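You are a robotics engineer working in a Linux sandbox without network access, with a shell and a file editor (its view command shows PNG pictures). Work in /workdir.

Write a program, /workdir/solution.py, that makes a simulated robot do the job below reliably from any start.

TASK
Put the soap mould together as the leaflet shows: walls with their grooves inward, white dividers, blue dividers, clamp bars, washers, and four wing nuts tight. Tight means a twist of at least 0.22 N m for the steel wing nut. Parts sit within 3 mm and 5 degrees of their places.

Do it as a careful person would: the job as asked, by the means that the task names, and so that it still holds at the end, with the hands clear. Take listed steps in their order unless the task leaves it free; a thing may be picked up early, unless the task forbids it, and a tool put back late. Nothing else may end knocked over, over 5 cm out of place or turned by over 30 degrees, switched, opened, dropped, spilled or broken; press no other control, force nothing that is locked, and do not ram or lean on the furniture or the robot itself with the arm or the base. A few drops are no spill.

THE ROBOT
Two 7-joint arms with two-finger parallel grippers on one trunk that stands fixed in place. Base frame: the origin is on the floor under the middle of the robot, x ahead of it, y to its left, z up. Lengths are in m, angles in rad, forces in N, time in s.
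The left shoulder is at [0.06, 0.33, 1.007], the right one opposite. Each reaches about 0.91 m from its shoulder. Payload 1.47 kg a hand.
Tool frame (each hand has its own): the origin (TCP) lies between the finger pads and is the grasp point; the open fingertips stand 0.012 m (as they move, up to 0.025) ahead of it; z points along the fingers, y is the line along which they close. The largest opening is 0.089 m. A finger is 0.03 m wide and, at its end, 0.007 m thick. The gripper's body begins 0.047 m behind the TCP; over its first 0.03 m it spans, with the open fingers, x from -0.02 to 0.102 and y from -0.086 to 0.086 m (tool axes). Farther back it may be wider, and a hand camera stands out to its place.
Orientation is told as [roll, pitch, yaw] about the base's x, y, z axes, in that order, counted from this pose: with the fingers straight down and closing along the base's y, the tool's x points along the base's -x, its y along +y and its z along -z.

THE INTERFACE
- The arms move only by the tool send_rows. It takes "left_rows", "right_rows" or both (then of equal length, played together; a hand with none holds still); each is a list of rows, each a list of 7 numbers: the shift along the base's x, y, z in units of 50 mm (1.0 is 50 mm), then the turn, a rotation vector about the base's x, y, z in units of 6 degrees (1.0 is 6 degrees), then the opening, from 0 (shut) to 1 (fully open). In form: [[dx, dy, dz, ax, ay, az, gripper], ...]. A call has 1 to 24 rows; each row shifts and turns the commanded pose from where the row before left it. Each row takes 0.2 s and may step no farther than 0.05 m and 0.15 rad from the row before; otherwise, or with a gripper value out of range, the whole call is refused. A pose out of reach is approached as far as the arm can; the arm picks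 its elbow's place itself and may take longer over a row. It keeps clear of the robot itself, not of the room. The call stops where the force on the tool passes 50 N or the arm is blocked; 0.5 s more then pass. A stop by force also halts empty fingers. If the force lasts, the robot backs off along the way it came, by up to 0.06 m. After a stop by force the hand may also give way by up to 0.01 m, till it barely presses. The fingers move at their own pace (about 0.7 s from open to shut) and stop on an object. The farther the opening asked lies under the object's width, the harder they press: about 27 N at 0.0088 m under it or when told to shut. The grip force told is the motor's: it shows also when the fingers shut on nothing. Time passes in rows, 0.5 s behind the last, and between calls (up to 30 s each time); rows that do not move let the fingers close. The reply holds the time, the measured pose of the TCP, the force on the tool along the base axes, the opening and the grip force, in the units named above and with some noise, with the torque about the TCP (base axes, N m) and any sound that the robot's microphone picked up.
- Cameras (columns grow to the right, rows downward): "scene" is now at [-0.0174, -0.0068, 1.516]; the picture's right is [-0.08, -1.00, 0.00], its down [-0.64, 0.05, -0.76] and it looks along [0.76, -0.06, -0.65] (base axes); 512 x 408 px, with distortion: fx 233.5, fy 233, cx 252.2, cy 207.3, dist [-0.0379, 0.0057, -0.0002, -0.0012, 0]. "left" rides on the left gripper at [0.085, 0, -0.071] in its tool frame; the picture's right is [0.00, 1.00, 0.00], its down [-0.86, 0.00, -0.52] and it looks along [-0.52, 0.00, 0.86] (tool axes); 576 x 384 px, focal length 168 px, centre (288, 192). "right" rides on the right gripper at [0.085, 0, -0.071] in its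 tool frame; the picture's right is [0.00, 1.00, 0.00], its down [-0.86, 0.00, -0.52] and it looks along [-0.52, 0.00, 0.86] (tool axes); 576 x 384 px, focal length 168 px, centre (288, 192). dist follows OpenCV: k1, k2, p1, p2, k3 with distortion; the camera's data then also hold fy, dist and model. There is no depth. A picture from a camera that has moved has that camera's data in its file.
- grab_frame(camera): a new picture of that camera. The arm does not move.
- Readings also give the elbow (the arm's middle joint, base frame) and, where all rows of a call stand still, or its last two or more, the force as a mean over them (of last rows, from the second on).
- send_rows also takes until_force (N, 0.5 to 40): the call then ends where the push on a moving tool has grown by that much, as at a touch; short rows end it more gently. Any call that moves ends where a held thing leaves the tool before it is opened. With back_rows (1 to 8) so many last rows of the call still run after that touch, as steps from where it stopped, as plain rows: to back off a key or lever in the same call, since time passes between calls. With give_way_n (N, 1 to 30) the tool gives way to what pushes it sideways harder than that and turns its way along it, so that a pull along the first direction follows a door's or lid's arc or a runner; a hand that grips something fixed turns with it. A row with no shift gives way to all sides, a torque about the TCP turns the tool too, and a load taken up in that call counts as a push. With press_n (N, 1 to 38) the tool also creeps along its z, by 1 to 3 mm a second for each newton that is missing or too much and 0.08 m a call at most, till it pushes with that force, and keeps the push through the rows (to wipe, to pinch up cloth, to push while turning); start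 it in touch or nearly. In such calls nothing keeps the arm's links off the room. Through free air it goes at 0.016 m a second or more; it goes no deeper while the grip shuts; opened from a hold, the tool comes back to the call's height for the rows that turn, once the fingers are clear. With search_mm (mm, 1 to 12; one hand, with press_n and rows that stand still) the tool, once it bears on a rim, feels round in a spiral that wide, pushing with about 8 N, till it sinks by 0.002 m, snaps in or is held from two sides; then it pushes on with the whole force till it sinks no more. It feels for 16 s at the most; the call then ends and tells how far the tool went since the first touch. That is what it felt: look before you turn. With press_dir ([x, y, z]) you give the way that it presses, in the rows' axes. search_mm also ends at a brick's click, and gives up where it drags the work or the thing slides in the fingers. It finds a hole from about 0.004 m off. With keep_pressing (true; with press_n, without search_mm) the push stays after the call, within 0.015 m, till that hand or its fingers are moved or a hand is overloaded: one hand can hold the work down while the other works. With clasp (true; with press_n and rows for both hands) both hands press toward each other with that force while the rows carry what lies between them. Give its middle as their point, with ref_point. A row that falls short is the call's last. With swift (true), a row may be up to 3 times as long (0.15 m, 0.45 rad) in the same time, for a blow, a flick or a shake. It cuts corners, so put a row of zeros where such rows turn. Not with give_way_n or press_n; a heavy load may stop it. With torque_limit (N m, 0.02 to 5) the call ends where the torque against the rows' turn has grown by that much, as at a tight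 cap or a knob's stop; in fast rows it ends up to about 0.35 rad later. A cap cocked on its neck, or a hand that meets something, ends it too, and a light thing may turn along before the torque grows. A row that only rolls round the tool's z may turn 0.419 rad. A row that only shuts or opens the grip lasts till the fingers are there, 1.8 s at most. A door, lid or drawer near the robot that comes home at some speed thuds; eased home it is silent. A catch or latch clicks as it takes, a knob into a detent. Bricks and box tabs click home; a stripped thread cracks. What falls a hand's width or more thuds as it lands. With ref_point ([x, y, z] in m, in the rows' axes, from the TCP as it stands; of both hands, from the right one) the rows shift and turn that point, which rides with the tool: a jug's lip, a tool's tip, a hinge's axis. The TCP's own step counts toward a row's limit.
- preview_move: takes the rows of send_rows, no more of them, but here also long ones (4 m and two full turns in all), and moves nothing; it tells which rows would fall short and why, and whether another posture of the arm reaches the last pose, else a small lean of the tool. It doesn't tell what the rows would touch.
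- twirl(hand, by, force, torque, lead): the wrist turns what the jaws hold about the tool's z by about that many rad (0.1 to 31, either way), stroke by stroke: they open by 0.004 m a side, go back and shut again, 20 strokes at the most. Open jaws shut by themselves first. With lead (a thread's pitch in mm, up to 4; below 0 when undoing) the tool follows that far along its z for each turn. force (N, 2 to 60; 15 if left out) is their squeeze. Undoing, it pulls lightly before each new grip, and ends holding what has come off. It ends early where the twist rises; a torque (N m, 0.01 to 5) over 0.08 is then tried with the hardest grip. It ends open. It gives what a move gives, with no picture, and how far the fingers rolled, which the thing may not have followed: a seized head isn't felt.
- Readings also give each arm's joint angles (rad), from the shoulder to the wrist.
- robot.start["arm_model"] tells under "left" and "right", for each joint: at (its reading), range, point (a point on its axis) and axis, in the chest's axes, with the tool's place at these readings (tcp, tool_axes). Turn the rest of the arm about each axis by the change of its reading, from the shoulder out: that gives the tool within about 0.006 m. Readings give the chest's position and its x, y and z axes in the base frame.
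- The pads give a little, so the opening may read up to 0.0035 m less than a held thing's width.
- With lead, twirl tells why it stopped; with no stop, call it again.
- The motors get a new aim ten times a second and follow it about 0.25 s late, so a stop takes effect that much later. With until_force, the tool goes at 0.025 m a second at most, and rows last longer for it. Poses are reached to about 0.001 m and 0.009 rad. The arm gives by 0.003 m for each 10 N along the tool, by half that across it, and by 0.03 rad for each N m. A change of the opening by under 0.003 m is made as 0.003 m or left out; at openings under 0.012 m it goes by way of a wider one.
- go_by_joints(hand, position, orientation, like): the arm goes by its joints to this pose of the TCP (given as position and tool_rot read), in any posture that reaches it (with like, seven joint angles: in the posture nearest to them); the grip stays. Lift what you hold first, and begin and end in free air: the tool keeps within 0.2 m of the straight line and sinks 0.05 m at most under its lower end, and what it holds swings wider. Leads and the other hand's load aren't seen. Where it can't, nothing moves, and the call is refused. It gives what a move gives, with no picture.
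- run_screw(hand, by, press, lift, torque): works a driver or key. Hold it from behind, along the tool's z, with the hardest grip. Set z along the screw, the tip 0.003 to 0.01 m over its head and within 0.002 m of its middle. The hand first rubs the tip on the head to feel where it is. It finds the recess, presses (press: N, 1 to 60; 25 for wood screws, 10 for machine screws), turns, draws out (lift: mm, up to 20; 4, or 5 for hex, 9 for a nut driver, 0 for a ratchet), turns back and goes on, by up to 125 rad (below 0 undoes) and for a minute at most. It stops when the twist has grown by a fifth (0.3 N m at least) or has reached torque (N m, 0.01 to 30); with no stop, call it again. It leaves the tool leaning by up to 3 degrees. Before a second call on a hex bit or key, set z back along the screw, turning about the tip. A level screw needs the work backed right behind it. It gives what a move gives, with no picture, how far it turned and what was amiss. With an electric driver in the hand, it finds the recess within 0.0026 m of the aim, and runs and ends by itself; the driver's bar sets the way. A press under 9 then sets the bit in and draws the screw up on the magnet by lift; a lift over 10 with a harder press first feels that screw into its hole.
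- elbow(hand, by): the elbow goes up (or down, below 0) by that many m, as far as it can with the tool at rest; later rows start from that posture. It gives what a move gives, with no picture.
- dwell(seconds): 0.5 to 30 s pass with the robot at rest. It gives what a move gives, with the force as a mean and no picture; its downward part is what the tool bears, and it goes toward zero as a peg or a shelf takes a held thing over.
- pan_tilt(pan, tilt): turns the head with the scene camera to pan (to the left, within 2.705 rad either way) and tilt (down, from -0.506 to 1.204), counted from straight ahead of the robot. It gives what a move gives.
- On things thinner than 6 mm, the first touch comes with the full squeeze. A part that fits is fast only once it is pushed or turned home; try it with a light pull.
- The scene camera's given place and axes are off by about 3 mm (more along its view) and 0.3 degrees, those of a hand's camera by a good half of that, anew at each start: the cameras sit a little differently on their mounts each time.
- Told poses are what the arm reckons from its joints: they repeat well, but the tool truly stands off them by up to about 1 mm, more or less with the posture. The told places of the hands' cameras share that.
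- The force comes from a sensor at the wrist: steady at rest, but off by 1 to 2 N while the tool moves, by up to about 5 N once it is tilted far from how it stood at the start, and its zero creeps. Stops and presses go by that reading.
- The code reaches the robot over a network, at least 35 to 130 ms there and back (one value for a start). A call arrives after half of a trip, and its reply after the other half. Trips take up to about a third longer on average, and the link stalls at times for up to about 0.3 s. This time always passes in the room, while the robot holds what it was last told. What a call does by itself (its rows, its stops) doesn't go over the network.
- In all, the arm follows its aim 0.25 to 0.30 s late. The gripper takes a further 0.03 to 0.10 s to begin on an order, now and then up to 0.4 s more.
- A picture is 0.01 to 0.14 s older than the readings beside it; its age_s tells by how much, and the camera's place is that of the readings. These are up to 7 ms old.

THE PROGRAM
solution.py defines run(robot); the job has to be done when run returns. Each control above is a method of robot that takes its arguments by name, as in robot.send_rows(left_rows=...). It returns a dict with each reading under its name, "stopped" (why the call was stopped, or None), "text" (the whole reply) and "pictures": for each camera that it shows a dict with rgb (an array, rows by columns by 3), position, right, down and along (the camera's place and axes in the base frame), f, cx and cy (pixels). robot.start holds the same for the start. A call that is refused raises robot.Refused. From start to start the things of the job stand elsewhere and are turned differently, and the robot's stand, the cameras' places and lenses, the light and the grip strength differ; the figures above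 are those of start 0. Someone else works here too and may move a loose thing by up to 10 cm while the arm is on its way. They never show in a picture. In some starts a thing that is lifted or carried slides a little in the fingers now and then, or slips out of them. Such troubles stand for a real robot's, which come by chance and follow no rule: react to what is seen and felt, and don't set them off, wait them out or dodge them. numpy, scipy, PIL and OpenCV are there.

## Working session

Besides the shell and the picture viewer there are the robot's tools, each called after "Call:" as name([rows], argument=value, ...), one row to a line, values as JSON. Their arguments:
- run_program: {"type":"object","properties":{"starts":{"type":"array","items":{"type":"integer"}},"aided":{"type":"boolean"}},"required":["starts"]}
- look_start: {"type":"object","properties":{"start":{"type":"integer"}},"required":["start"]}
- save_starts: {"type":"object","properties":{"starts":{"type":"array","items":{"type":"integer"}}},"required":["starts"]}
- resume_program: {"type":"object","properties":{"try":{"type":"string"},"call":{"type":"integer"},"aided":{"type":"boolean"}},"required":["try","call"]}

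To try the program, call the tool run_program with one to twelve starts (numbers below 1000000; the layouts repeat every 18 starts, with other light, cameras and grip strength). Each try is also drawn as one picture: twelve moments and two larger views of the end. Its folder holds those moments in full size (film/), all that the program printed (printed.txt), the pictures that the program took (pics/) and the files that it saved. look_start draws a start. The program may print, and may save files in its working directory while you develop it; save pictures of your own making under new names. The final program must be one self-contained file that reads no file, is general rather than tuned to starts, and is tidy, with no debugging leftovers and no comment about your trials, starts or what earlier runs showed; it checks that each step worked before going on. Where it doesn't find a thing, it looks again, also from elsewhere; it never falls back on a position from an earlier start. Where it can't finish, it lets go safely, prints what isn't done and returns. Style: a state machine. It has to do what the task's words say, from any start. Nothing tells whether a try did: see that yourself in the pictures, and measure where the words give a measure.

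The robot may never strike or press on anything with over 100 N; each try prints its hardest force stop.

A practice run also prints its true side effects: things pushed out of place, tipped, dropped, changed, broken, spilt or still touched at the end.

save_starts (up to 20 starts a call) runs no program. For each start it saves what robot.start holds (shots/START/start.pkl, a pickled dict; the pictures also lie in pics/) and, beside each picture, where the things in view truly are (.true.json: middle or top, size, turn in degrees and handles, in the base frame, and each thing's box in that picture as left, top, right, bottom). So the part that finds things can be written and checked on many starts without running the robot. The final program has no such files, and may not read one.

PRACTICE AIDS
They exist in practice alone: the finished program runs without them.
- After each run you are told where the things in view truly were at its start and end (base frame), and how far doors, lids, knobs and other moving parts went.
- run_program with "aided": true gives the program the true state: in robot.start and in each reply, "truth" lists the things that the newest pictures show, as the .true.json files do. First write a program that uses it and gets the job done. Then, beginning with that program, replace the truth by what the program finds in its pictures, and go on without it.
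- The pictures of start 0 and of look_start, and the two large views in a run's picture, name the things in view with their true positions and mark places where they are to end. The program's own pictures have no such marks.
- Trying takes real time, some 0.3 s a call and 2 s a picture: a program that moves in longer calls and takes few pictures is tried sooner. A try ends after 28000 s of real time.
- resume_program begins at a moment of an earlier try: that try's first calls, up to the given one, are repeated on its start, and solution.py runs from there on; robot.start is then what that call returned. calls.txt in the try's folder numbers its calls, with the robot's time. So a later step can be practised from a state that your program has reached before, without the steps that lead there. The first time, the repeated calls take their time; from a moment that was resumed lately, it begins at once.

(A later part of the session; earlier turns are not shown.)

```bash
cd /workdir && cat src/70_job.py
```

```text
# --------------------------------------------------------------------------- the job

CAMERA = (0.085, 0.0, -0.071)
HAND_HEIGHT = FREE_AIR + 0.035
SURVEY = [(0.54, 0.44), (0.77, 0.41), (0.75, 0.23), (0.54, 0.24)]
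STANDS_ON = {LONG_WALL: [TABLE], BAR: [TABLE], SHORT_WALL: [TABLE], BOARD: [TABLE],
             WHITE_DIVIDER: [BOARD_TOP, TABLE], BLUE_DIVIDER: [BOARD_TOP, TABLE], WASHER: [BOARD_TOP, TABLE], NUT: [BOARD_TOP, TABLE]}
GRIPPED = np.array([4 * MM, 0.7 * MM, 0, 0, 0, 0.4 * DEG])
CARRIED = np.array([4 * MM, 0.7 * MM, 0.7 * MM, 0, 0.5 * DEG, 0.4 * DEG])
SEATED = np.array([2.5 * MM, 2.5 * MM, 2 * MM, 0, 1 * DEG, 1.5 * DEG])
CLEAR_OF_WINGS = 0.052
TIGHT = 0.38                    # N m, well over the 0.22 asked
PATIENCE = 6                    # setbacks in a row


def overhead(x, y, z=1.02, lean=22 * DEG):
    """The tool pose that has the camera at this point, looking down."""
    return tool((x, y, z), np.pi, lean) @ frame(np.negative(CAMERA))


class Hand(Arm):
    """An arm with its camera."""

    def __init__(self, link, side):
        super().__init__(link, side)
        self.correction = None

    def look(self):
        picture = self.link.call("grab_frame", camera=self.side)["pictures"][self.side]
        note("pic", self.link.count, self.side, round(self.width, 4))  #DEV
        return View(picture, self.width, self.side, np.eye(4) if self.correction is None else self.correction)

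    def look_from(self, pose):
        self.travel(self.within_reach(pose), HAND_HEIGHT)
        return self.look()

    def holds(self, thickness):
        return max(thickness - 3.5 * MM, 2 * MM) < self.width < thickness + 2 * MM

    def rise(self, by=LIFT):
        if self.move(self.within_reach(raised(self.aim, by)), 0.012, spin=0.0):
            raise Trouble(f"the {self.side} hand did not come up")

    def stand_by(self):
        if self.aim[1, 3] * self.outward < 0.43 or self.aim[2, 3] < 0.94:
            self.travel(tool((0.45, 0.46 * self.outward, 0.97), np.pi), HAND_HEIGHT)


class Job:
    """The state machine: each state does one step, checks it and returns the next state."""

    def __init__(self, robot):
        self.link = Link(robot)
        self.left, self.right = self.hands = Hand(self.link, "left"), Hand(self.link, "right")
        self.places = leaflet()
        self.base = self.home = self.way = None
        self.loose, self.rack, self.views = [], [], []
        self.hand = self.part = self.place = self.plan = self.target = None
        self.held = None            # the pose of the part in the tool's frame, while one is held
        self.setbacks = self.tries = 0

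    def run(self):
        state = self.begin
        state = restore(self) or state  #DEV
        while state and self.setbacks <= PATIENCE:
            checkpoint(self, state)  #DEV
            try:
                state = state()
            except Trouble as trouble:
                note("TROUBLE", trouble)  #DEV
                print(f"Setback: {trouble}.")
                self.setbacks += 1
                state = self.recover
        self.finish()

    # ----- what is known

    def on_base(self, base):
        return [(BASE, base)] + [(place.shape, base @ place.seat) for place in self.places if place.seat is not None]

    def solids(self, without=None):
        return [(part.shape, part.pose) for part in self.loose if part is not without] + self.on_base(self.base)

    def mould(self):
        """The base and the large parts on it as one shape."""
        rims, colours = [], []
        for shape, pose in self.on_base(np.eye(4)):
            if not shape.small:
                rims += list(np.c_[apply(pose, shape.points) / MM, shape.outward @ pose[:2, :3].T, shape.tones + len(colours)])
                colours += shape.colours
        return Shape("mould", BASE.size / MM, rims, colours, (BASE.boxes / MM).tolist())

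    def sight_mould(self, views, others=()):
        fit = Fit(views, self.mould(), self.base, self.solids() + list(others))
        note("mould", show(fit.pose), "moved", brief(inverse(self.base) @ fit.pose), about(fit))  #DEV
        if not fit.good:
            raise Trouble("the mould is not where it was")
        self.base = fit.pose

    def sight_part(self, pose, slack=RESTING):
        """See the chosen part where it stands, and note its pose."""
        fit = Fit([self.hand.look()], self.part.shape, pose, self.solids(without=self.part), slack)
        note("  seen", brief(inverse(pose) @ fit.pose), about(fit))  #DEV
        if not fit.good:
            raise Trouble(f"the {self.part.shape.name} is not where it was")
        self.part.pose = frame(fit.pose[:3, 3], pose[:3, :3]) if self.part.shape.small else fit.pose

    def is_seated(self, views):
        """Whether the part that was just put in sits in its place. If so, its seat is noted."""
        place, expected = self.place, self.base @ self.target
        others = [(shape, pose) for shape, pose in self.solids() if np.linalg.norm(pose[:3, 3] - expected[:3, 3]) > 5 * MM]
        fit = Fit(views, place.shape, expected, others, SEATED * (1 if not place.shape.small else (0.4, 0.4, 1, 0, 0, 0)))
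        error = inverse(expected) @ fit.pose
        note("  seated", place.name, brief(error), about(fit))  #DEV
        if fit.good and np.linalg.norm(error[:2, 3]) < 2.8 * MM and abs(error[2, 3]) < 2 * MM:
            place.seat = self.target @ flat(error[0, 3], error[1, 3], 0, heading(error))
            self.setbacks = 0
            return True
        return False

    # ----- both hands

    def use(self, hand):
        """Clear the other hand out of this one's way."""
        (self.right if hand is self.left else self.left).stand_by()
        hand.untwist()
        self.hand = hand
        return hand

    def both(self, left, right):
        stopped = follow({self.left: self.left.arch(left, HAND_HEIGHT), self.right: self.right.arch(right, HAND_HEIGHT)})
        if stopped:
            raise Trouble(f"the arms stopped on their way: {stopped}")

    # ----- states: getting ready

    def begin(self):
        self.both(tool((0.42, 0.30, 1.03), 0), tool((0.42, -0.30, 1.03), 0))
        return self.survey

    def survey(self):
        """Take pictures all over the table, after a setback from other places, and find the mould."""
        aside = 0.02 * (0, 0, 1, -1)[self.setbacks % 4]
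        self.views = []
        for hand in self.hands:
            hand.opening = FULL_OPENING
            hand.stand_by()
            hand.untwist()
        for x, y in SURVEY:
            self.both(overhead(x - abs(aside), y + aside), overhead(x - abs(aside), aside - y))
            self.views += [hand.look() for hand in self.hands]
        for hand in self.hands:
            self.use(hand)
            self.views += [hand.look_from(overhead(x + aside, 0.05 * hand.outward + aside)) for x in (0.71, 0.54)]
        guesses = [pose @ flat(0, 0, 0, np.pi * (np.sin(heading(pose)) > 0))
                   for pose in candidates(self.views, BASE, TABLE, *TABLE_AREA, 6)]
        fits = [Fit(self.views, self.mould(), pose, self.on_base(pose)) for pose in guesses + [self.base] if pose is not None]
        fit = max(fits, key=lambda fit: fit.merit, default=None)
        note("survey", fit and show(fit.pose) + about(fit))  #DEV
        if not fit or fit.merit < 0.2:
            raise Trouble("the base is not to be seen")
        self.base = fit.pose
        return self.adjust_cameras

    def adjust_cameras(self):
        """Find how each camera truly sits on its hand, by looking at the base with the hand turned every way."""
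        for hand in self.hands:
            if hand.correction is None:
                spot = np.array([min(self.base[0, 3] - 0.09, 0.65), self.base[1, 3] + 0.03 * hand.outward, HAND_HEIGHT])
                bearing = np.arctan2(spot[1] - SHOULDER[hand.side][1], spot[0] - SHOULDER[hand.side][0])
                self.use(hand)
                views = [hand.look_from(tool(spot, bearing + angle * DEG)) for angle in (135, 45, 225, 315)]
                correction, agreement = calibrate(views + [view for view in self.views if view.side == hand.side], self.base)
                note("calibrated", hand.side, brief(correction), round(agreement, 2))  #DEV
                if agreement < 0.45:
                    raise Trouble(f"the {hand.side} camera's pictures of the base do not agree")
                hand.correction = correction
        return self.take_stock

    def take_stock(self):
        """Find the parts that are not yet on the base."""
        self.loose = []
        self.sight_mould(self.views)
        if self.target is not None and self.place.seat is None:
            self.is_seated(self.views)
        self.target = None
        for shape, heights in STANDS_ON.items():
            count = 2 if shape is BOARD else sum(place.shape is shape and place.seat is None for place in self.places)
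            if count:
                fits = find(self.views, shape, heights, *TABLE_AREA, count, self.solids())
                self.loose += [Part(shape, fit.pose) for fit in fits]
                note("found", shape.name, len(fits), "of", count, [show(fit.pose) + about(fit) for fit in fits])  #DEV
        if self.way is None or self.home[0, 3] < self.base[0, 3] + 0.05:
            self.home = self.base
            self.rack = [corners(part.shape, part.pose, 0.02) for part in self.loose if part.shape in (WHITE_DIVIDER, BLUE_DIVIDER)]
        return self.clear_way if any(not place.done for place in self.places) else self.push_back

    def fixed_outlines(self):
        return self.rack + [corners(BOARD, part.pose) for part in self.loose if part.shape is BOARD]

    def clear_way(self):
        """Plan the base's way to the front and set aside what lies on it."""
        if abs(self.base[0, 3] - WORK_X) < 0.014 and abs(self.base[1, 3]) < 0.035:
            return self.choose
        movable = [part for part in self.loose if part.shape in (LONG_WALL, SHORT_WALL, BAR)]
        goals = [flat(WORK_X, y, TABLE, -np.pi / 2) for y in np.arange(-0.02, 0.0201, 0.005)]
        self.way, blocking, room = plan_way(self.base, goals, self.fixed_outlines(), [corners(part.shape, part.pose) for part in movable])
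        note("way", [show(pose) for pose in self.way], blocking, round(room, 4))  #DEV
        if not blocking.any():
            return self.draw_near
        self.part, self.place = movable[np.argmax(blocking)], None
        hands = sorted(self.hands, key=lambda hand: hand.outward * (1 if self.part.shape is BAR else -1))
        self.plan = self.plan_parking(hands, grips(self.part.shape))
        return self.pick

    def plan_parking(self, hands, ways):
        """A plan to set the chosen part down on the bare table, off the base's way."""
        part = self.part
        keep_off = [corners(BASE, pose, 0.02) for pose in glide([self.base, self.way[-1]] + self.way[::-1], 0.04)]
        keep_off += [corners(shape, pose, 0.01) for shape, pose in self.solids(without=part)] + self.rack
        spots = parking_poses(self.views, part.shape, keep_off)
        for hand in hands:
            def drawback(spot):
                room, pose = spot
                reach = np.linalg.norm(pose[:2, 3] - SHOULDER[hand.side][:2])
                return 0.3 * reach + 3 * max(0.0, reach - 0.64) - 3 * min(room, 0.04)
            for _, pose in sorted(spots, key=drawback)[:12]:
                plan = plan_move([hand], ways, part, [pose, pose @ flat(0, 0, 0, np.pi)], self.solids(without=part))
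                if plan:
                    return plan
        raise Trouble(f"there is no room to set the {part.shape.name} aside")

    def draw_near(self):
        """Draw the base to the front, where both arms reach all its studs."""
        self.slide(self.way[1:])
        return self.clear_way

    def slide(self, stations):
        """Take the mould with both hands, by its clamp bars or else its near studs, and slide it through the stations."""
        def together(poses, step, **stops):
            return follow({hand: hand.path(pose, step, spin=0.0) for hand, pose in zip(self.hands, poses)}, **stops)

        def jaws(opening):
            self.left.opening = self.right.opening = opening
            follow({hand: [hand.aim] for hand in self.hands})

        def sight():
            self.sight_mould([self.use(self.left).look_from(overhead(self.base[0, 3] - 0.03, self.base[1, 3] + 0.05, 1.0))])

        bars = [place.seat[0, 3] for place in self.places if place.shape is BAR and place.seat is not None]
        if len(bars) == 2:
            thickness, holds = HOLDS[BAR][0], [flat(x, 0, WALL_TOP, -np.pi / 2) @ grip_pose(BAR, 0, 0, 16 * DEG) for x in bars]
        else:
            height = 0.076 if self.places[0].seat is None else BAR_TOP + FINGERTIP + 5 * MM
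            thickness, holds = 8 * MM, [tool((x * MM, -0.08, height), -np.pi / 2, 10 * DEG) for x in (-118, 118)]
        self.right.untwist()
        sight()
        self.left.travel(overhead(0.62, 0.25), HAND_HEIGHT)
        self.left.opening = self.right.opening = thickness + FINGER_ROOM
        self.both(*(hand.within_reach(raised(self.base @ hold, 0.05)) for hand, hold in zip(self.hands, holds)))
        self.sight_mould([hand.look() for hand in self.hands])
        if together([self.base @ hold for hold in holds], 0.01, until_force=5):
            raise Trouble("a hand met something on its way to the mould")
        jaws(0.0)
        if not all(hand.holds(thickness) for hand in self.hands):
            raise Trouble("the hands did not get hold of the mould")
        way = glide([self.base] + stations, 5 * MM)
        stopped = follow({hand: [pose @ hold for pose in way] for hand, hold in zip(self.hands, holds)}, until_force=25)
        note("slid", stopped, self.left.force, self.right.force)  #DEV
        left, right = (hand.pose @ inverse(hold) for hand, hold in zip(self.hands, holds))
        reached = flat(*(left[:2, 3] + right[:2, 3]) / 2, TABLE, heading(left) + wrap(heading(right) - heading(left)) / 2)
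        jaws(thickness + FINGER_ROOM)
        together([hand.within_reach(raised(hand.aim, 0.06)) for hand in self.hands], 0.015)
        self.base = frame(reached[:3, 3] + 0.015 * (self.base[:3, 3] - reached[:3, 3]), reached[:3, :3])    # it lags in the jaws
        sight()
        if stopped:
            raise Trouble(f"the mould stuck on its way: {stopped}")

    # ----- states: one part

    def choose(self):
        """Take up the leaflet's next open place, and the part and the grasp that suit it best."""
        open_places = [place for place in self.places if place.seat is None]
        slack = [place for place in self.places if place.seat is not None and not place.done
                 and not (open_places and place.tightenings)]
        if slack:
            self.place = slack[0]
            return self.return_to_nut
        if not open_places:
            return self.push_back
        self.place, self.tries = open_places[0], 0
        alike = [place for place in open_places if place.shape is self.place.shape]
        parts = [part for part in self.loose if part.shape is self.place.shape]
        if not parts:
            raise Trouble(f"no {self.place.shape.name} is to be seen")
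        plans = [[self.plan_for(part, place) for part in parts] for place in alike[:len(parts)]]
        _, matches = linear_sum_assignment([[plan.cost if plan else 1e4 for plan in row] for row in plans])
        self.part, self.plan = parts[matches[0]], plans[0][matches[0]]
        if not self.plan:       # no one grasp does it: put the part where the hand on its place's side takes it easily
            hands = sorted(self.hands, key=lambda hand: hand.outward * self.place.poses[0][0, 3])
            self.plan, self.place = self.plan_parking(hands, grips(self.part.shape)), None
            self.setbacks += 1
        return self.pick

    def plan_for(self, part, place):
        lift = place.entry + 8 * MM - place.poses[0][2, 3]
        targets = [self.base @ pose for pose in place.poses]
        return plan_move(self.hands, grips(part.shape), part, targets, self.solids(without=part), lift)

    def pick(self):
        """Take the part, with a look at it from above, from close by and in the shut jaws."""
        part, hand, grip = self.part, self.use(self.plan.hand), self.plan.grip
        thickness, depth = HOLDS[part.shape]
        note("pick", part.shape.name, show(part.pose), hand.side, "grip", brief(grip), "to", show(self.plan.target), round(self.plan.cost, 1))  #DEV
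        hand.opening = thickness + 3 * FINGER_ROOM
        hand.travel(raised(part.pose @ grip, LIFT), HAND_HEIGHT)
        self.sight_part(part.pose)
        hand.opening = thickness + FINGER_ROOM
        hand.trim(raised(part.pose @ grip, depth + 8 * MM), 0.008)
        self.sight_part(part.pose)
        if hand.trim(part.pose @ grip, 0.005, until_force=5):
            raise Trouble(f"the fingers met something at the {part.shape.name}")
        hand.grip(0.0)
        note("  gripped", round(hand.width, 4), brief(inverse(part.pose @ grip) @ hand.pose), hand.force)  #DEV
        if not hand.holds(thickness):
            raise Trouble(f"the fingers did not get the {part.shape.name}")
        centred = hand.pose @ inverse(grip)
        along = apply(inverse(centred), part.pose[:3, 3])[0]
        self.sight_part(flat(*centred[:2, 3], part.pose[2, 3], heading(centred)) @ flat(along, 0, 0), GRIPPED)
        self.held = inverse(hand.pose) @ part.pose
        self.loose.remove(part)
        low = raised(hand.aim, 0.02)
        if follow({hand: hand.path(low, 0.005, spin=0.0) + hand.path(raised(hand.aim, LIFT), 0.015, spin=0.0, start=low)}):
            raise Trouble(f"the {part.shape.name} did not come up")
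        return self.insert if self.place else self.set_aside

    def carry(self, pose):
        """Bring the held part to a pose and see how it sits in the fingers. Returns the view."""
        hand, shape = self.hand, self.part.shape
        goal = pose @ inverse(self.held)
        hand.travel(goal, FREE_AIR + goal[2, 3] - pose[2, 3], 0.03)
        if not hand.holds(HOLDS[shape][0]):
            raise Trouble(f"the {shape.name} slipped out of the fingers")
        view = hand.look()
        fit = Fit([view], shape, hand.pose @ self.held, [], CARRIED * ((0.6, 1, 0, 0, 0, 0) if shape.small else 1))
        note("  in hand", brief(inverse(hand.pose @ self.held) @ fit.pose), about(fit), round(hand.width, 4))  #DEV
        if fit.good:
            self.held = inverse(hand.pose) @ fit.pose
        self.part.pose = hand.pose @ self.held
        return view

    def let_go(self):
        self.hand.grip(HOLDS[self.part.shape][0] + FINGER_ROOM)
        self.held = None
        self.hand.rise()
        self.hand.opening = 0.06

    def set_aside(self):
        hand, part, target = self.hand, self.part, self.plan.target
        self.carry(raised(target, 0.02))
        stopped = hand.trim(raised(target, -3 * MM) @ inverse(self.held), 0.004, until_force=4)
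        note("  set down", stopped, brief(inverse(target) @ hand.pose @ self.held), hand.force)  #DEV
        self.let_go()
        self.sight_part(target)
        self.loose.append(part)
        return self.survey if self.setbacks else self.clear_way

    def true_place(self, nominal):
        """A place's pose, moved to suit the grooves as the walls really stand."""
        wall = {SHORT_WALL: LONG_WALL, WHITE_DIVIDER: SHORT_WALL, BLUE_DIVIDER: LONG_WALL}.get(self.place.shape)
        if not wall:
            return nominal
        ends = []
        for end in apply(nominal, [(side * self.place.shape.size[0] / 2, 0, 0) for side in (-1, 1)]):
            mate = min((place for place in self.places if place.shape is wall), key=lambda place: np.linalg.norm(place.seat[:3, 3] - end))
            ends.append(apply(mate.seat @ inverse(mate.poses[0]), end))
        span = ends[1] - ends[0]
        return flat(*(ends[0] + span / 2), np.arctan2(span[1], span[0]))

    def insert(self):
        """Line the held part up over its place and lower it in."""
        hand, part, place = self.hand, self.part, self.place
        if part.shape is NUT:
            nominal = min(place.poses, key=lambda pose: abs(hand.wrist_angle(self.base @ pose @ inverse(self.held)) - 305 * DEG))
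        else:
            nominal = min(place.poses, key=lambda pose: abs(wrap(heading(self.base @ pose) - heading(self.plan.target))))
        depth = place.entry - nominal[2, 3]
        view = self.carry(raised(self.base @ nominal, depth + 7 * MM))
        self.sight_mould([view], [(part.shape, part.pose)])
        self.target = self.true_place(nominal)
        goal = self.base @ self.target @ inverse(self.held)
        hand.trim(raised(goal, depth + 3 * MM), 0.002)
        note("  hover", brief(inverse(self.base @ self.target) @ hand.pose @ self.held), hand.force)  #DEV
        if part.shape is NUT:
            return self.start_thread
        stopped = hand.trim(raised(goal, -2.5 * MM), 0.003, until_force=8)
        note("  down", stopped, brief(inverse(self.base @ self.target) @ hand.pose @ self.held), hand.force)  #DEV
        if self.height_left() > 2 * MM:
            return self.try_again
        self.let_go()
        return self.check

    def height_left(self):
        """How high the held part is above its place."""
        return (self.hand.pose @ self.held)[2, 3] - (self.base @ self.target)[2, 3]

    def try_again(self):
        self.hand.look()  #DEV
        self.tries += 1
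        if self.tries > 3:
            raise Trouble(f"the {self.place.name} does not go in")
        return self.insert

    def check(self):
        """See from two sides that the part sits in its place."""
        x, y, _ = apply(self.base, 0.6 * self.target[:3, 3])
        views = [self.hand.look_from(overhead(x + 0.02 + aside, y + aside, 0.99, 15 * DEG)) for aside in (-0.035, 0.035)]
        self.sight_mould(views, [(self.place.shape, self.base @ self.target)])
        if not self.is_seated(views):
            if self.place.shape is not NUT:  #DEV
                raise Trouble(f"the {self.place.name} does not sit right")
        self.target = None
        return self.choose

    # ----- states: a wing nut

    def start_thread(self):
        """Set the nut on its stud, turn it under a light push, and try it with a light pull."""
        hand, place = self.hand, self.place
        hand.trim(raised(self.base @ self.target, 4 * MM) @ inverse(self.held), 0.001, until_force=3)
        note("  touch", brief(inverse(self.base @ self.target) @ hand.pose @ self.held), hand.force)  #DEV
        hand.spin(90 * DEG - hand.wrist_angle(hand.aim), 0.3, press_n=4)
        hand.aim[2, 3] = before = hand.position[2]
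        note("  turned", brief(inverse(self.base @ self.target) @ hand.pose @ self.held), hand.force)  #DEV
        hand.shift(5 * MM * UP, 0.001, until_force=7)
        note("  pulled", brief(inverse(self.base @ self.target) @ hand.pose @ self.held), hand.force)  #DEV
        if hand.position[2] - before > 2.2 * MM:
            return self.try_again
        hand.grip(CLEAR_OF_WINGS)
        self.held, place.seat, place.hand = None, self.target, hand
        hand.shift(((self.base @ self.target)[2, 3] + FINGERTIP + 3.5 * MM - hand.aim[2, 3]) * UP, 0.003)
        return self.turn_nut

    def return_to_nut(self):
        place, hand = self.place, self.use(self.place.hand)
        hand.opening = CLEAR_OF_WINGS
        self.sight_mould([hand.look_from(raised(self.base @ place.hold, 0.035))])
        if hand.trim(self.base @ place.hold, 0.005, until_force=5):
            raise Trouble(f"the fingers met something at the {place.name}")
        self.target = place.seat
        return self.tighten if place.tightenings else self.turn_nut

    def grip_nut(self):
        """Shut the jaws on the nut's hub, after turning back half a turn if the wrist nears its end."""
        hand, place = self.hand, self.place
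        if hand.wrist_angle(hand.aim) < 125 * DEG:
            if hand.opening < CLEAR_OF_WINGS:
                hand.grip(CLEAR_OF_WINGS)
            hand.spin(np.pi, 0.4)
        if hand.opening:
            hand.grip(0.0)
        if not hand.holds(HOLDS[NUT][0]):
            raise Trouble(f"the fingers did not get the {place.name}")

    def twist_nut(self, angle, swing, **stops):
        hand, place = self.hand, self.place
        before = hand.wrist_angle(hand.pose)
        stopped = hand.spin(-angle, swing, **stops)
        place.turned += before - hand.wrist_angle(hand.pose)
        place.hold = inverse(self.base) @ hand.aim
        return stopped

    def turn_nut(self):
        """Run the nut down by one stroke."""
        if self.place.turned > 12 * 2 * np.pi:
            raise Trouble(f"the {self.place.name} does not tighten")
        self.grip_nut()
        seated = self.twist_nut(self.hand.wrist_angle(self.hand.aim) - 90 * DEG, 0.14, torque_limit=0.16)
        return self.tighten if seated else self.turn_nut

    def tighten(self):
        """Turn the nut on in small steps until the twist that it takes is well over the one asked."""
        hand, place = self.hand, self.place
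        self.grip_nut()
        while hand.wrist_angle(hand.aim) > 60 * DEG:
            self.twist_nut(3 * DEG, 0.02)
            note("   twist", place.name, hand.reading("ft_torque")[2], round(place.turned / DEG), round(hand.width, 4))  #DEV
            if hand.twist_holds(TIGHT):
                place.tightenings += 1
                hand.grip(CLEAR_OF_WINGS)
                hand.rise(0.04)
                return self.check if place.tightenings == 1 else self.choose
        return self.turn_nut

    # ----- states: the end, and setbacks

    def push_back(self):
        """Slide the finished mould back to where its base stood."""
        if np.linalg.norm(self.base[:2, 3] - self.home[:2, 3]) < 0.025:
            return None
        stations, _, room = plan_way(self.home, [self.base], self.fixed_outlines(), [])
        note("way back", [show(pose) for pose in stations], round(room, 4))  #DEV
        self.slide(stations[-2::-1])
        return self.push_back

    def recover(self):
        """Set down what is still held, lift the hands clear and look at everything afresh."""
        if self.held is not None and self.hand.holds(HOLDS[self.part.shape][0]):
            self.part.pose, self.target = self.hand.pose @ self.held, None
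            self.plan = self.plan_parking([self.hand], [(0, inverse(self.held))])
            return self.set_aside
        self.held = None
        for hand in self.hands:
            if hand.position[2] < HAND_HEIGHT:
                if hand.opening == 0:
                    hand.grip(hand.width + FINGER_ROOM)
                hand.rise(HAND_HEIGHT - hand.position[2])
        return self.survey

    def finish(self):
        """Let go of anything held, take the hands away and tell what is not done."""
        if self.held is not None:
            with contextlib.suppress(Trouble):
                self.hand.shift((TABLE - (self.hand.pose @ self.held)[2, 3]) * UP, 0.005, until_force=4)
                self.let_go()
        for hand in self.hands:
            with contextlib.suppress(Trouble):
                if hand.opening == 0:
                    hand.grip(hand.width + FINGER_ROOM)
                hand.stand_by()
        undone = [place.name for place in self.places if not place.done]
        print("Not done: " + ", ".join(undone) + "." if undone else "The mould is together and its four wing nuts are tight.")


def run(robot):
    Job(robot).run()
```

```bash
cd /workdir && cat dev/hooks.py dev/tools.py build.py lg; ls runs; ls runs/016_start27 | head -20
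```

```text
import pickle, base64, time as _time
_LOG = open("log.txt", "w"); _STATE = {}
_now = [0.0, 0]
def note(*a):
    print(f"[{_now[1]} {_now[0]:.0f}s]", *[np.round(x * 1.0, 2).tolist() if isinstance(x, np.ndarray) else x for x in a], file=_LOG, flush=True)
def show(p): return f"({p[0,3]*1000:.1f},{p[1,3]*1000:.1f},{p[2,3]*1000:.1f} {heading(p)/DEG:.2f})"
def brief(p):
    r = Rotation.from_matrix(p[:3, :3]).as_rotvec() / DEG
    return f"<{p[0,3]*1000:.1f},{p[1,3]*1000:.1f},{p[2,3]*1000:.1f} r {r[0]:.1f},{r[1]:.1f},{r[2]:.2f}>"
def about(f): return f" m={f.merit:.2f} n={f.count}"
_TR = open("trace.txt", "w")
def trace(link, control, arguments, reply):
    _now[:] = reply.get("time", _now[0]), link.count
    print(link.count, control, {k: (len(v) if "rows" in k and isinstance(v, list) else v) for k, v in arguments.items()}, "=>", reply["text"].replace("\n", " | "), file=_TR, flush=True)
    if reply.get("stopped") and "until_force" not in arguments: note("  stop:", reply["stopped"])
    for line in reply["text"].split("\n"):
        if "sound" in line.lower() or "heard" in line.lower(): note("  ", line)
_SHAPES = {s.name: s for s in (BASE, LONG_WALL, SHORT_WALL, WHITE_DIVIDER, BLUE_DIVIDER, BAR, WASHER, NUT, BOARD)}
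def _pack(job, x):
    if isinstance(x, Shape): return ("@shape", x.name)
    if isinstance(x, Hand): return ("@hand", x.side)
    if isinstance(x, Place): return ("@place", job.places.index(x))
    if isinstance(x, Part): return ("@loose", job.loose.index(x)) if x in job.loose else ("@part", _pack(job, vars(x)))
    if isinstance(x, Plan): return ("@plan", _pack(job, vars(x)))
    if isinstance(x, dict): return {k: _pack(job, v) for k, v in x.items()}
    if isinstance(x, list): return [_pack(job, v) for v in x]
    return x
def _unpack(job, x):
    if isinstance(x, tuple) and x and isinstance(x[0], str) and x[0][:1] == "@":
        if x[0] == "@shape": return _SHAPES[x[1]]
        if x[0] == "@hand": return getattr(job, x[1])
        if x[0] == "@place": return job.places[x[1]]
        if x[0] == "@loose": return job.loose[x[1]]
        o = object.__new__(Part if x[0] == "@part" else Plan); vars(o).update(_unpack(job, x[1])); return o
    if isinstance(x, dict): return {k: _unpack(job, v) for k, v in x.items()}
    if isinstance(x, list): return [_unpack(job, v) for v in x]
    return x
def checkpoint(job, state):
    note("STATE", state.__name__)
    if state.__name__ == "turn_nut" and job.place.turned > 0: return
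    s = dict(state=state.__name__, loose=[_pack(job, vars(p)) for p in job.loose],
             places=[_pack(job, {k: v for k, v in vars(p).items() if k not in ("shape", "poses", "entry", "name")}) for p in job.places],
             hands=[{k: v for k, v in vars(h).items() if k != "link"} for h in job.hands],
             rest=_pack(job, {k: v for k, v in vars(job).items() if k not in ("link", "left", "right", "hands", "places", "loose", "views")}))
    _STATE[job.link.count] = pickle.dumps(s)
    pickle.dump(_STATE, open("states.pkl", "wb"))
def restore(job):
    if not RESUME: return None
    s = pickle.loads(base64.b64decode(RESUME))
    job.loose = [Part(**_unpack(job, p)) for p in s["loose"]]
    for p, v in zip(job.places, s["places"]): vars(p).update(_unpack(job, v))
    for h, v in zip(job.hands, s["hands"]): vars(h).update(v)
    vars(job).update(_unpack(job, s["rest"]))
    return getattr(job, RESUME_STATE or s["state"])
import glob,pickle,json,os,sys
_src=''.join(open(f).read() for f in sorted(glob.glob('/workdir/src/*.py')))
exec(compile(_src,'src','exec'),globals())
np.set_printoptions(precision=2,suppress=True,linewidth=180)
SH={'mould base':'BASE','long mould wall':'LONG_WALL','short mould wall':'SHORT_WALL','long white divider':'WHITE_DIVIDER','short blue divider':'BLUE_DIVIDER','clamp bar':'BAR','thick washer':'WASHER'}
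def truth(start):
    T={}
    for f in glob.glob(f'/workdir/shots/{start%18}/pics/*.true.json'):
        for t in json.load(open(f))['things']: T[(t['name'],tuple(t['centre']))]=t
    return [(globals()[SH[t['name']]],flat(*t['centre'][:2],t['foot_top_z'][0],t['yaw']*DEG)) for t in T.values() if SH.get(t['name']) in globals()]
def overlay(view,items,scale=3,solids=(),crop=None,gamma=0.75):
    im=np.uint8(255*(np.clip(view.image,0,255)[...,::-1]/255)**gamma)
    im=cv2.resize(im,None,fx=scale,fy=scale,interpolation=cv2.INTER_CUBIC)
    for shape,pose in items:
        P=apply(pose,shape.points); seen=view.sees(P,[s for s in solids if s[1] is not pose])
        for uv in view.project(P[seen]) if seen.any() else []:
            cv2.circle(im,tuple(np.int32(np.round(((uv+0.5)*scale-0.5)*8))),8,(255,0,255),-1,cv2.LINE_AA,3)
    if crop: im=im[crop[1]*scale:crop[3]*scale,crop[0]*scale:crop[2]*scale]
    return im
def show(pose): return f'({pose[0,3]*1000:.1f},{pose[1,3]*1000:.1f},{pose[2,3]*1000:.1f} yaw {heading(pose)/DEG:.2f} tilt {np.arccos(min(1,pose[2,2]))/DEG:.2f})'
def tile(ims,cols):
    H=max(i.shape[0] for i in ims); W=max(i.shape[1] for i in ims)
    ims=[cv2.copyMakeBorder(i,0,H-i.shape[0],0,W-i.shape[1],0) for i in ims]
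    while len(ims)%cols: ims.append(np.zeros_like(ims[0]))
    return np.vstack([np.hstack(ims[i:i+cols]) for i in range(0,len(ims),cols)])
CALL0=0
def note(*a): print(*a)
def trace(*a): pass
def brief(p):
    r = Rotation.from_matrix(p[:3, :3]).as_rotvec() / DEG
    return f"<{p[0,3]*1000:.1f},{p[1,3]*1000:.1f},{p[2,3]*1000:.1f} r {r[0]:.1f},{r[1]:.1f},{r[2]:.2f}>"
def about(f): return f" m={f.merit:.2f} n={f.count}"
def run_pics(run):
    import re
    return [(int(m[1]),m[2],float(m[3])) for m in re.finditer(r'pic (\d+) (\w+) ([-\d.e]+)',open(run+'/log.txt').read())]
def run_state(run,call=None):
    S=pickle.load(open(run+'/states.pkl','rb')); k=max(c for c in S if call is None or c<=call)
    return pickle.loads(S[k])
def run_file(run,call):
    files=sorted((f for f in glob.glob(f'{run}/pics/*.png') if not os.path.basename(f).startswith('000')),key=lambda f:int(os.path.basename(f).split('_')[0]))
    P=run_pics(run); files=files[-len(P):]
    return files[[n for n,_,_ in P].index(call)]
def run_view(run,call,calibrated=True):
    for n,side,w in run_pics(run):
        if n==call:
            f=run_file(run,call); assert side in f
            p=json.load(open(f[:-3]+'json')); p['rgb']=cv2.imread(f)[...,::-1]
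            C=run_state(run)['hands'][side=='right']['correction'] if calibrated else np.eye(4)
            return View(p,w,side,C)
def job_at(run,call):
    S=run_state(run,call); J=object.__new__(Job); J.places=leaflet()
    SS={s.name:s for s in (BASE, LONG_WALL, SHORT_WALL, WHITE_DIVIDER, BLUE_DIVIDER, BAR, WASHER, NUT, BOARD)}
    for p,v in zip(J.places,S['places']): vars(p).update(v)
    J.loose=[Part(SS[p['shape'][1]],p['pose']) for p in S['loose']]
    vars(J).update({k:v for k,v in S['rest'].items() if isinstance(v,(np.ndarray,int,float))})
    return J
def marks(view,fit,shape,scale=3,crop=None,gamma=0.75):
    im=overlay(view,[],scale,gamma=gamma)
    for r in fit.rims[:1]:
        o,s=r.edges(0.6)
        for uv,a,b,h in zip(r.pixels,o,s,r.hue):
            c=(0,255,0) if abs(a)<0.9 and b>0.25 and h>0.3 else (255,0,0) if h<=0.3 else (0,0,255)
            cv2.circle(im,tuple(np.int32(np.round(((uv+0.5)*scale-0.5)*8))),12,c,-1,cv2.LINE_AA,3)
    if crop: im=im[crop[1]*scale:crop[3]*scale,crop[0]*scale:crop[2]*scale]
    return im
"""build.py final | build.py dev [extra.py] [run_folder call [state]]"""
import sys,glob,pickle,base64,re
src=''.join(open(f).read() for f in sorted(glob.glob('/workdir/src/*.py')))
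a=sys.argv[1:]
if a[0]=='final':
    src=''.join(l for l in src.splitlines(True) if '#DEV' not in l)
else:
    a=a[1:]; extra=''
    if a and a[0].endswith('.py'): extra=open(a.pop(0)).read()
    res,call,state=None,0,None
    if a:
        call=int(a[1]); res=base64.b64encode(pickle.load(open(a[0]+'/states.pkl','rb'))[call]).decode(); state=a[2] if len(a)>2 else None
    src+=open('/workdir/dev/hooks.py').read()+f'\nRESUME={res!r}\nCALL0={call}\nRESUME_STATE={state!r}\n'+extra
open('/workdir/solution.py','w').write(src); compile(src,'solution.py','exec'); print(len(src.splitlines()),'lines')
#!/bin/bash
# lg RUN [tail]
grep -v ' pic \|found\|STATE' runs/$1*/log.txt | sed 's/stopped in row \([0-9]*\) ([a-z]* hand): the force on the tool changed by as much as was asked; the commanded pose now lies on the row.s line, as far along as the tool got/touch@\1/' | cut -c1-${W:-200} | tail -${2:-60}
002_start0
003_start0
004_start0
005_start1
006_start18
006_start19
006_start27
006_start34
007_start18
007_start19
007_start27
008_start18
008_start19
008_start27
009_start18
010_start18
011_start18
012_start18
013_start18
014_start18
015_start18
016_start18
016_start19
016_start20
016_start27
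calls.txt
film
film.png
log.txt
pics
printed.txt
solution.py
states.pkl
trace.txt
```

```bash
cd /workdir && W=200 ./lg 016_start27 | grep -v "^pic" | head -230 | tail -130
```

```text
[474 900s]   gripped 0.0212 <0.1,-0.0,-0.2 r 0.2,0.0,0.09> [0.1, -0.5, 1.5]
[475 900s]   seen <-0.2,-0.0,0.0 r 0.0,0.0,0.00>  m=0.38 n=16
[475 900s] TROUBLE the washer is not where it was
[498 925s] untwist right [0.665, -0.332, -0.901, 2.236, -0.286, 1.129, -0.084] [-0.304, -0.195, -0.016, 2.243, -0.005, 1.093, -0.316] <0.2,-0.2,-0.0 r -0.1,0.0,-0.03>
[502 931s] survey (504.9,-2.6,740.0 -91.29) m=0.85 n=3922
[502 931s] mould (504.9,-2.6,740.0 -91.29) moved <-0.0,0.0,0.0 r 0.0,0.0,0.01>  m=0.84 n=4025
[503 949s] pick washer (516.3,324.0,748.0 0.00) left grip <0.0,0.0,26.7 r 180.0,-0.0,0.00> to (582.2,-122.3,819.1 -31.29) 1.0
[505 951s]   seen <0.1,-0.2,0.0 r 0.0,0.0,-0.00>  m=0.97 n=36
[507 953s]   seen <-0.2,-0.2,0.0 r 0.0,0.0,-0.00>  m=0.95 n=36
[509 956s]   gripped 0.0209 <0.2,0.4,-0.1 r 0.1,0.1,-0.09> [0.0, -0.3, 0.1]
[510 956s]   seen <-0.4,-0.0,0.0 r 0.0,0.0,-0.00>  m=0.34 n=16
[510 956s] TROUBLE the washer is not where it was
[528 976s] untwist left [0.85, -0.499, -0.649, 2.594, -0.634, 0.658, 0.653] [0.171, -0.405, 0.019, 2.625, -0.124, 0.546, 0.279] <-0.6,0.0,0.3 r 0.0,-0.1,0.24>
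[535 985s] untwist right [0.421, -0.26, -0.689, 2.239, -0.183, 1.108, -0.173] [-0.316, -0.194, -0.005, 2.241, 0.002, 1.093, -0.325] <0.9,-0.4,-0.1 r 0.1,0.1,-0.18>
[539 990s] survey (505.2,-2.5,740.0 -91.34) m=0.84 n=3836
[539 990s] mould (505.2,-2.5,740.0 -91.34) moved <-0.0,0.0,0.0 r 0.0,0.0,-0.00>  m=0.84 n=3860
[540 1006s] pick washer (516.5,323.1,748.0 0.00) left grip <0.0,0.0,26.7 r 180.0,-0.0,0.00> to (582.4,-122.4,819.1 -31.34) 1.1
[542 1009s]   seen <-0.1,-0.0,0.0 r 0.0,0.0,0.00>  m=0.97 n=36
[544 1010s]   seen <-0.3,0.1,0.0 r 0.0,0.0,0.00>  m=0.97 n=36
[546 1013s]   gripped 0.0203 <-0.1,0.3,-0.1 r -0.2,0.1,-0.09> [0.0, -0.3, 0.5]
[547 1013s]   seen <0.2,-0.0,0.0 r 0.0,0.0,-0.00>  m=0.40 n=15
[547 1013s] TROUBLE the washer is not where it was
[570 1039s] untwist right [0.384, -0.25, -0.656, 2.236, -0.171, 1.11, -0.18] [-0.298, -0.194, -0.023, 2.239, -0.007, 1.096, -0.319] <0.3,0.1,-0.1 r -0.1,0.0,-0.06>
[574 1046s] survey (505.1,-2.5,740.0 -91.32) m=0.84 n=4162
[574 1046s] mould (505.1,-2.5,740.0 -91.32) moved <-0.0,-0.0,0.0 r 0.0,0.0,-0.00>  m=0.84 n=4184
[577 1065s] untwist left [0.646, -0.319, -0.888, 2.232, -0.269, 1.129, -0.098] [-0.311, -0.19, -0.01, 2.238, 0.0, 1.098, -0.323] <0.3,0.2,0.4 r -0.1,-0.2,0.04>
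[577 1065s] pick washer (516.6,322.8,748.0 -0.00) left grip <0.0,0.0,26.7 r 180.0,-0.0,0.00> to (582.3,-122.3,819.1 -31.32) 1.0
[579 1067s]   seen <0.4,-0.3,0.0 r 0.0,0.0,0.00>  m=0.97 n=36
[581 1069s]   seen <-0.8,-0.0,0.0 r 0.0,0.0,-0.00>  m=0.92 n=36
[583 1071s]   gripped 0.0203 <0.3,0.2,0.2 r 0.4,0.2,0.03> [-0.1, -0.2, -0.2]
[584 1071s]   seen <-0.1,0.0,0.0 r 0.0,0.0,0.00>  m=0.35 n=15
[584 1071s] TROUBLE the washer is not where it was
[607 1096s] untwist right [0.435, -0.258, -0.702, 2.236, -0.187, 1.112, -0.168] [-0.305, -0.194, -0.016, 2.238, -0.003, 1.096, -0.319] <0.5,-0.3,-0.3 r 0.0,0.0,-0.10>
[611 1102s] survey (505.1,-2.6,740.0 -91.28) m=0.83 n=4040
[611 1102s] mould (505.2,-2.6,740.0 -91.28) moved <0.0,0.0,0.0 r 0.0,0.0,0.00>  m=0.83 n=4042
[612 1119s] pick washer (516.8,322.5,748.0 0.00) left grip <0.0,0.0,26.7 r 180.0,-0.0,0.00> to (582.5,-122.4,819.1 -31.28) 1.1
[614 1121s]   seen <-0.2,-0.0,0.0 r 0.0,0.0,0.00>  m=0.97 n=36
[616 1123s]   seen <-0.1,-0.1,0.0 r 0.0,0.0,-0.00>  m=0.97 n=36
[618 1126s]   gripped 0.0203 <0.0,-0.2,0.3 r 0.1,-0.0,-0.09> [-0.3, -0.1, -0.2]
[619 1126s]   seen <-0.3,-0.1,0.0 r 0.0,0.0,-0.00>  m=0.40 n=15
[619 1126s] TROUBLE the washer is not where it was
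[642 1151s] untwist right [0.428, -0.26, -0.693, 2.241, -0.188, 1.105, -0.162] [-0.304, -0.195, -0.016, 2.241, -0.003, 1.093, -0.316] <0.7,-0.4,0.0 r 0.1,0.1,0.06>
[646 1156s] survey (505.1,-2.5,740.0 -91.29) m=0.82 n=4016
[646 1156s] mould (505.1,-2.5,740.0 -91.30) moved <-0.0,-0.0,0.0 r 0.0,0.0,-0.00>  m=0.82 n=4021
[649 1174s] untwist left [0.833, -0.405, -1.037, 2.224, -0.38, 1.164, -0.01] [-0.3, -0.195, -0.019, 2.243, -0.005, 1.093, -0.319] <0.0,0.3,0.1 r -0.0,0.2,0.06>
[649 1174s] pick washer (516.9,322.5,748.0 0.00) left grip <0.0,0.0,26.7 r 180.0,-0.0,0.00> to (582.4,-122.3,819.1 -31.30) 1.1
[651 1176s]   seen <-0.1,-0.2,0.0 r 0.0,0.0,0.00>  m=0.97 n=36
[653 1178s]   seen <-0.2,-0.3,0.0 r 0.0,0.0,-0.00>  m=0.97 n=36
[655 1181s]   gripped 0.0203 <0.3,0.1,-0.3 r -0.0,0.1,0.09> [-0.1, 0.0, 0.1]
[656 1181s]   seen <-0.4,-0.1,0.0 r 0.0,0.0,-0.00>  m=0.35 n=15
[656 1181s] TROUBLE the washer is not where it was
[679 1206s] untwist right [0.417, -0.253, -0.688, 2.234, -0.178, 1.112, -0.176] [-0.298, -0.194, -0.021, 2.239, -0.002, 1.093, -0.319] <0.5,-0.6,0.0 r 0.1,0.1,-0.04>
[683 1213s] survey (505.0,-2.4,740.0 -91.32) m=0.83 n=3866
[683 1213s] mould (505.0,-2.4,740.0 -91.32) moved <-0.0,-0.0,0.0 r 0.0,0.0,0.00>  m=0.83 n=3863
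[684 1230s] pick washer (516.9,321.7,748.0 -0.00) left grip <0.0,0.0,26.7 r 180.0,-0.0,0.00> to (582.3,-122.2,819.1 -31.32) 1.0
[686 1232s]   seen <-0.1,0.2,0.0 r 0.0,0.0,-0.00>  m=0.97 n=36
[688 1234s]   seen <-0.0,-0.0,0.0 r 0.0,0.0,-0.00>  m=0.97 n=36
[690 1236s]   gripped 0.0203 <-0.2,-0.3,-0.5 r -0.0,-0.1,-0.09> [-0.3, -0.4, 0.1]
[691 1236s]   seen <-0.3,-0.0,0.0 r 0.0,0.0,-0.00>  m=0.30 n=16
[691 1236s] TROUBLE the washer is not where it was
```

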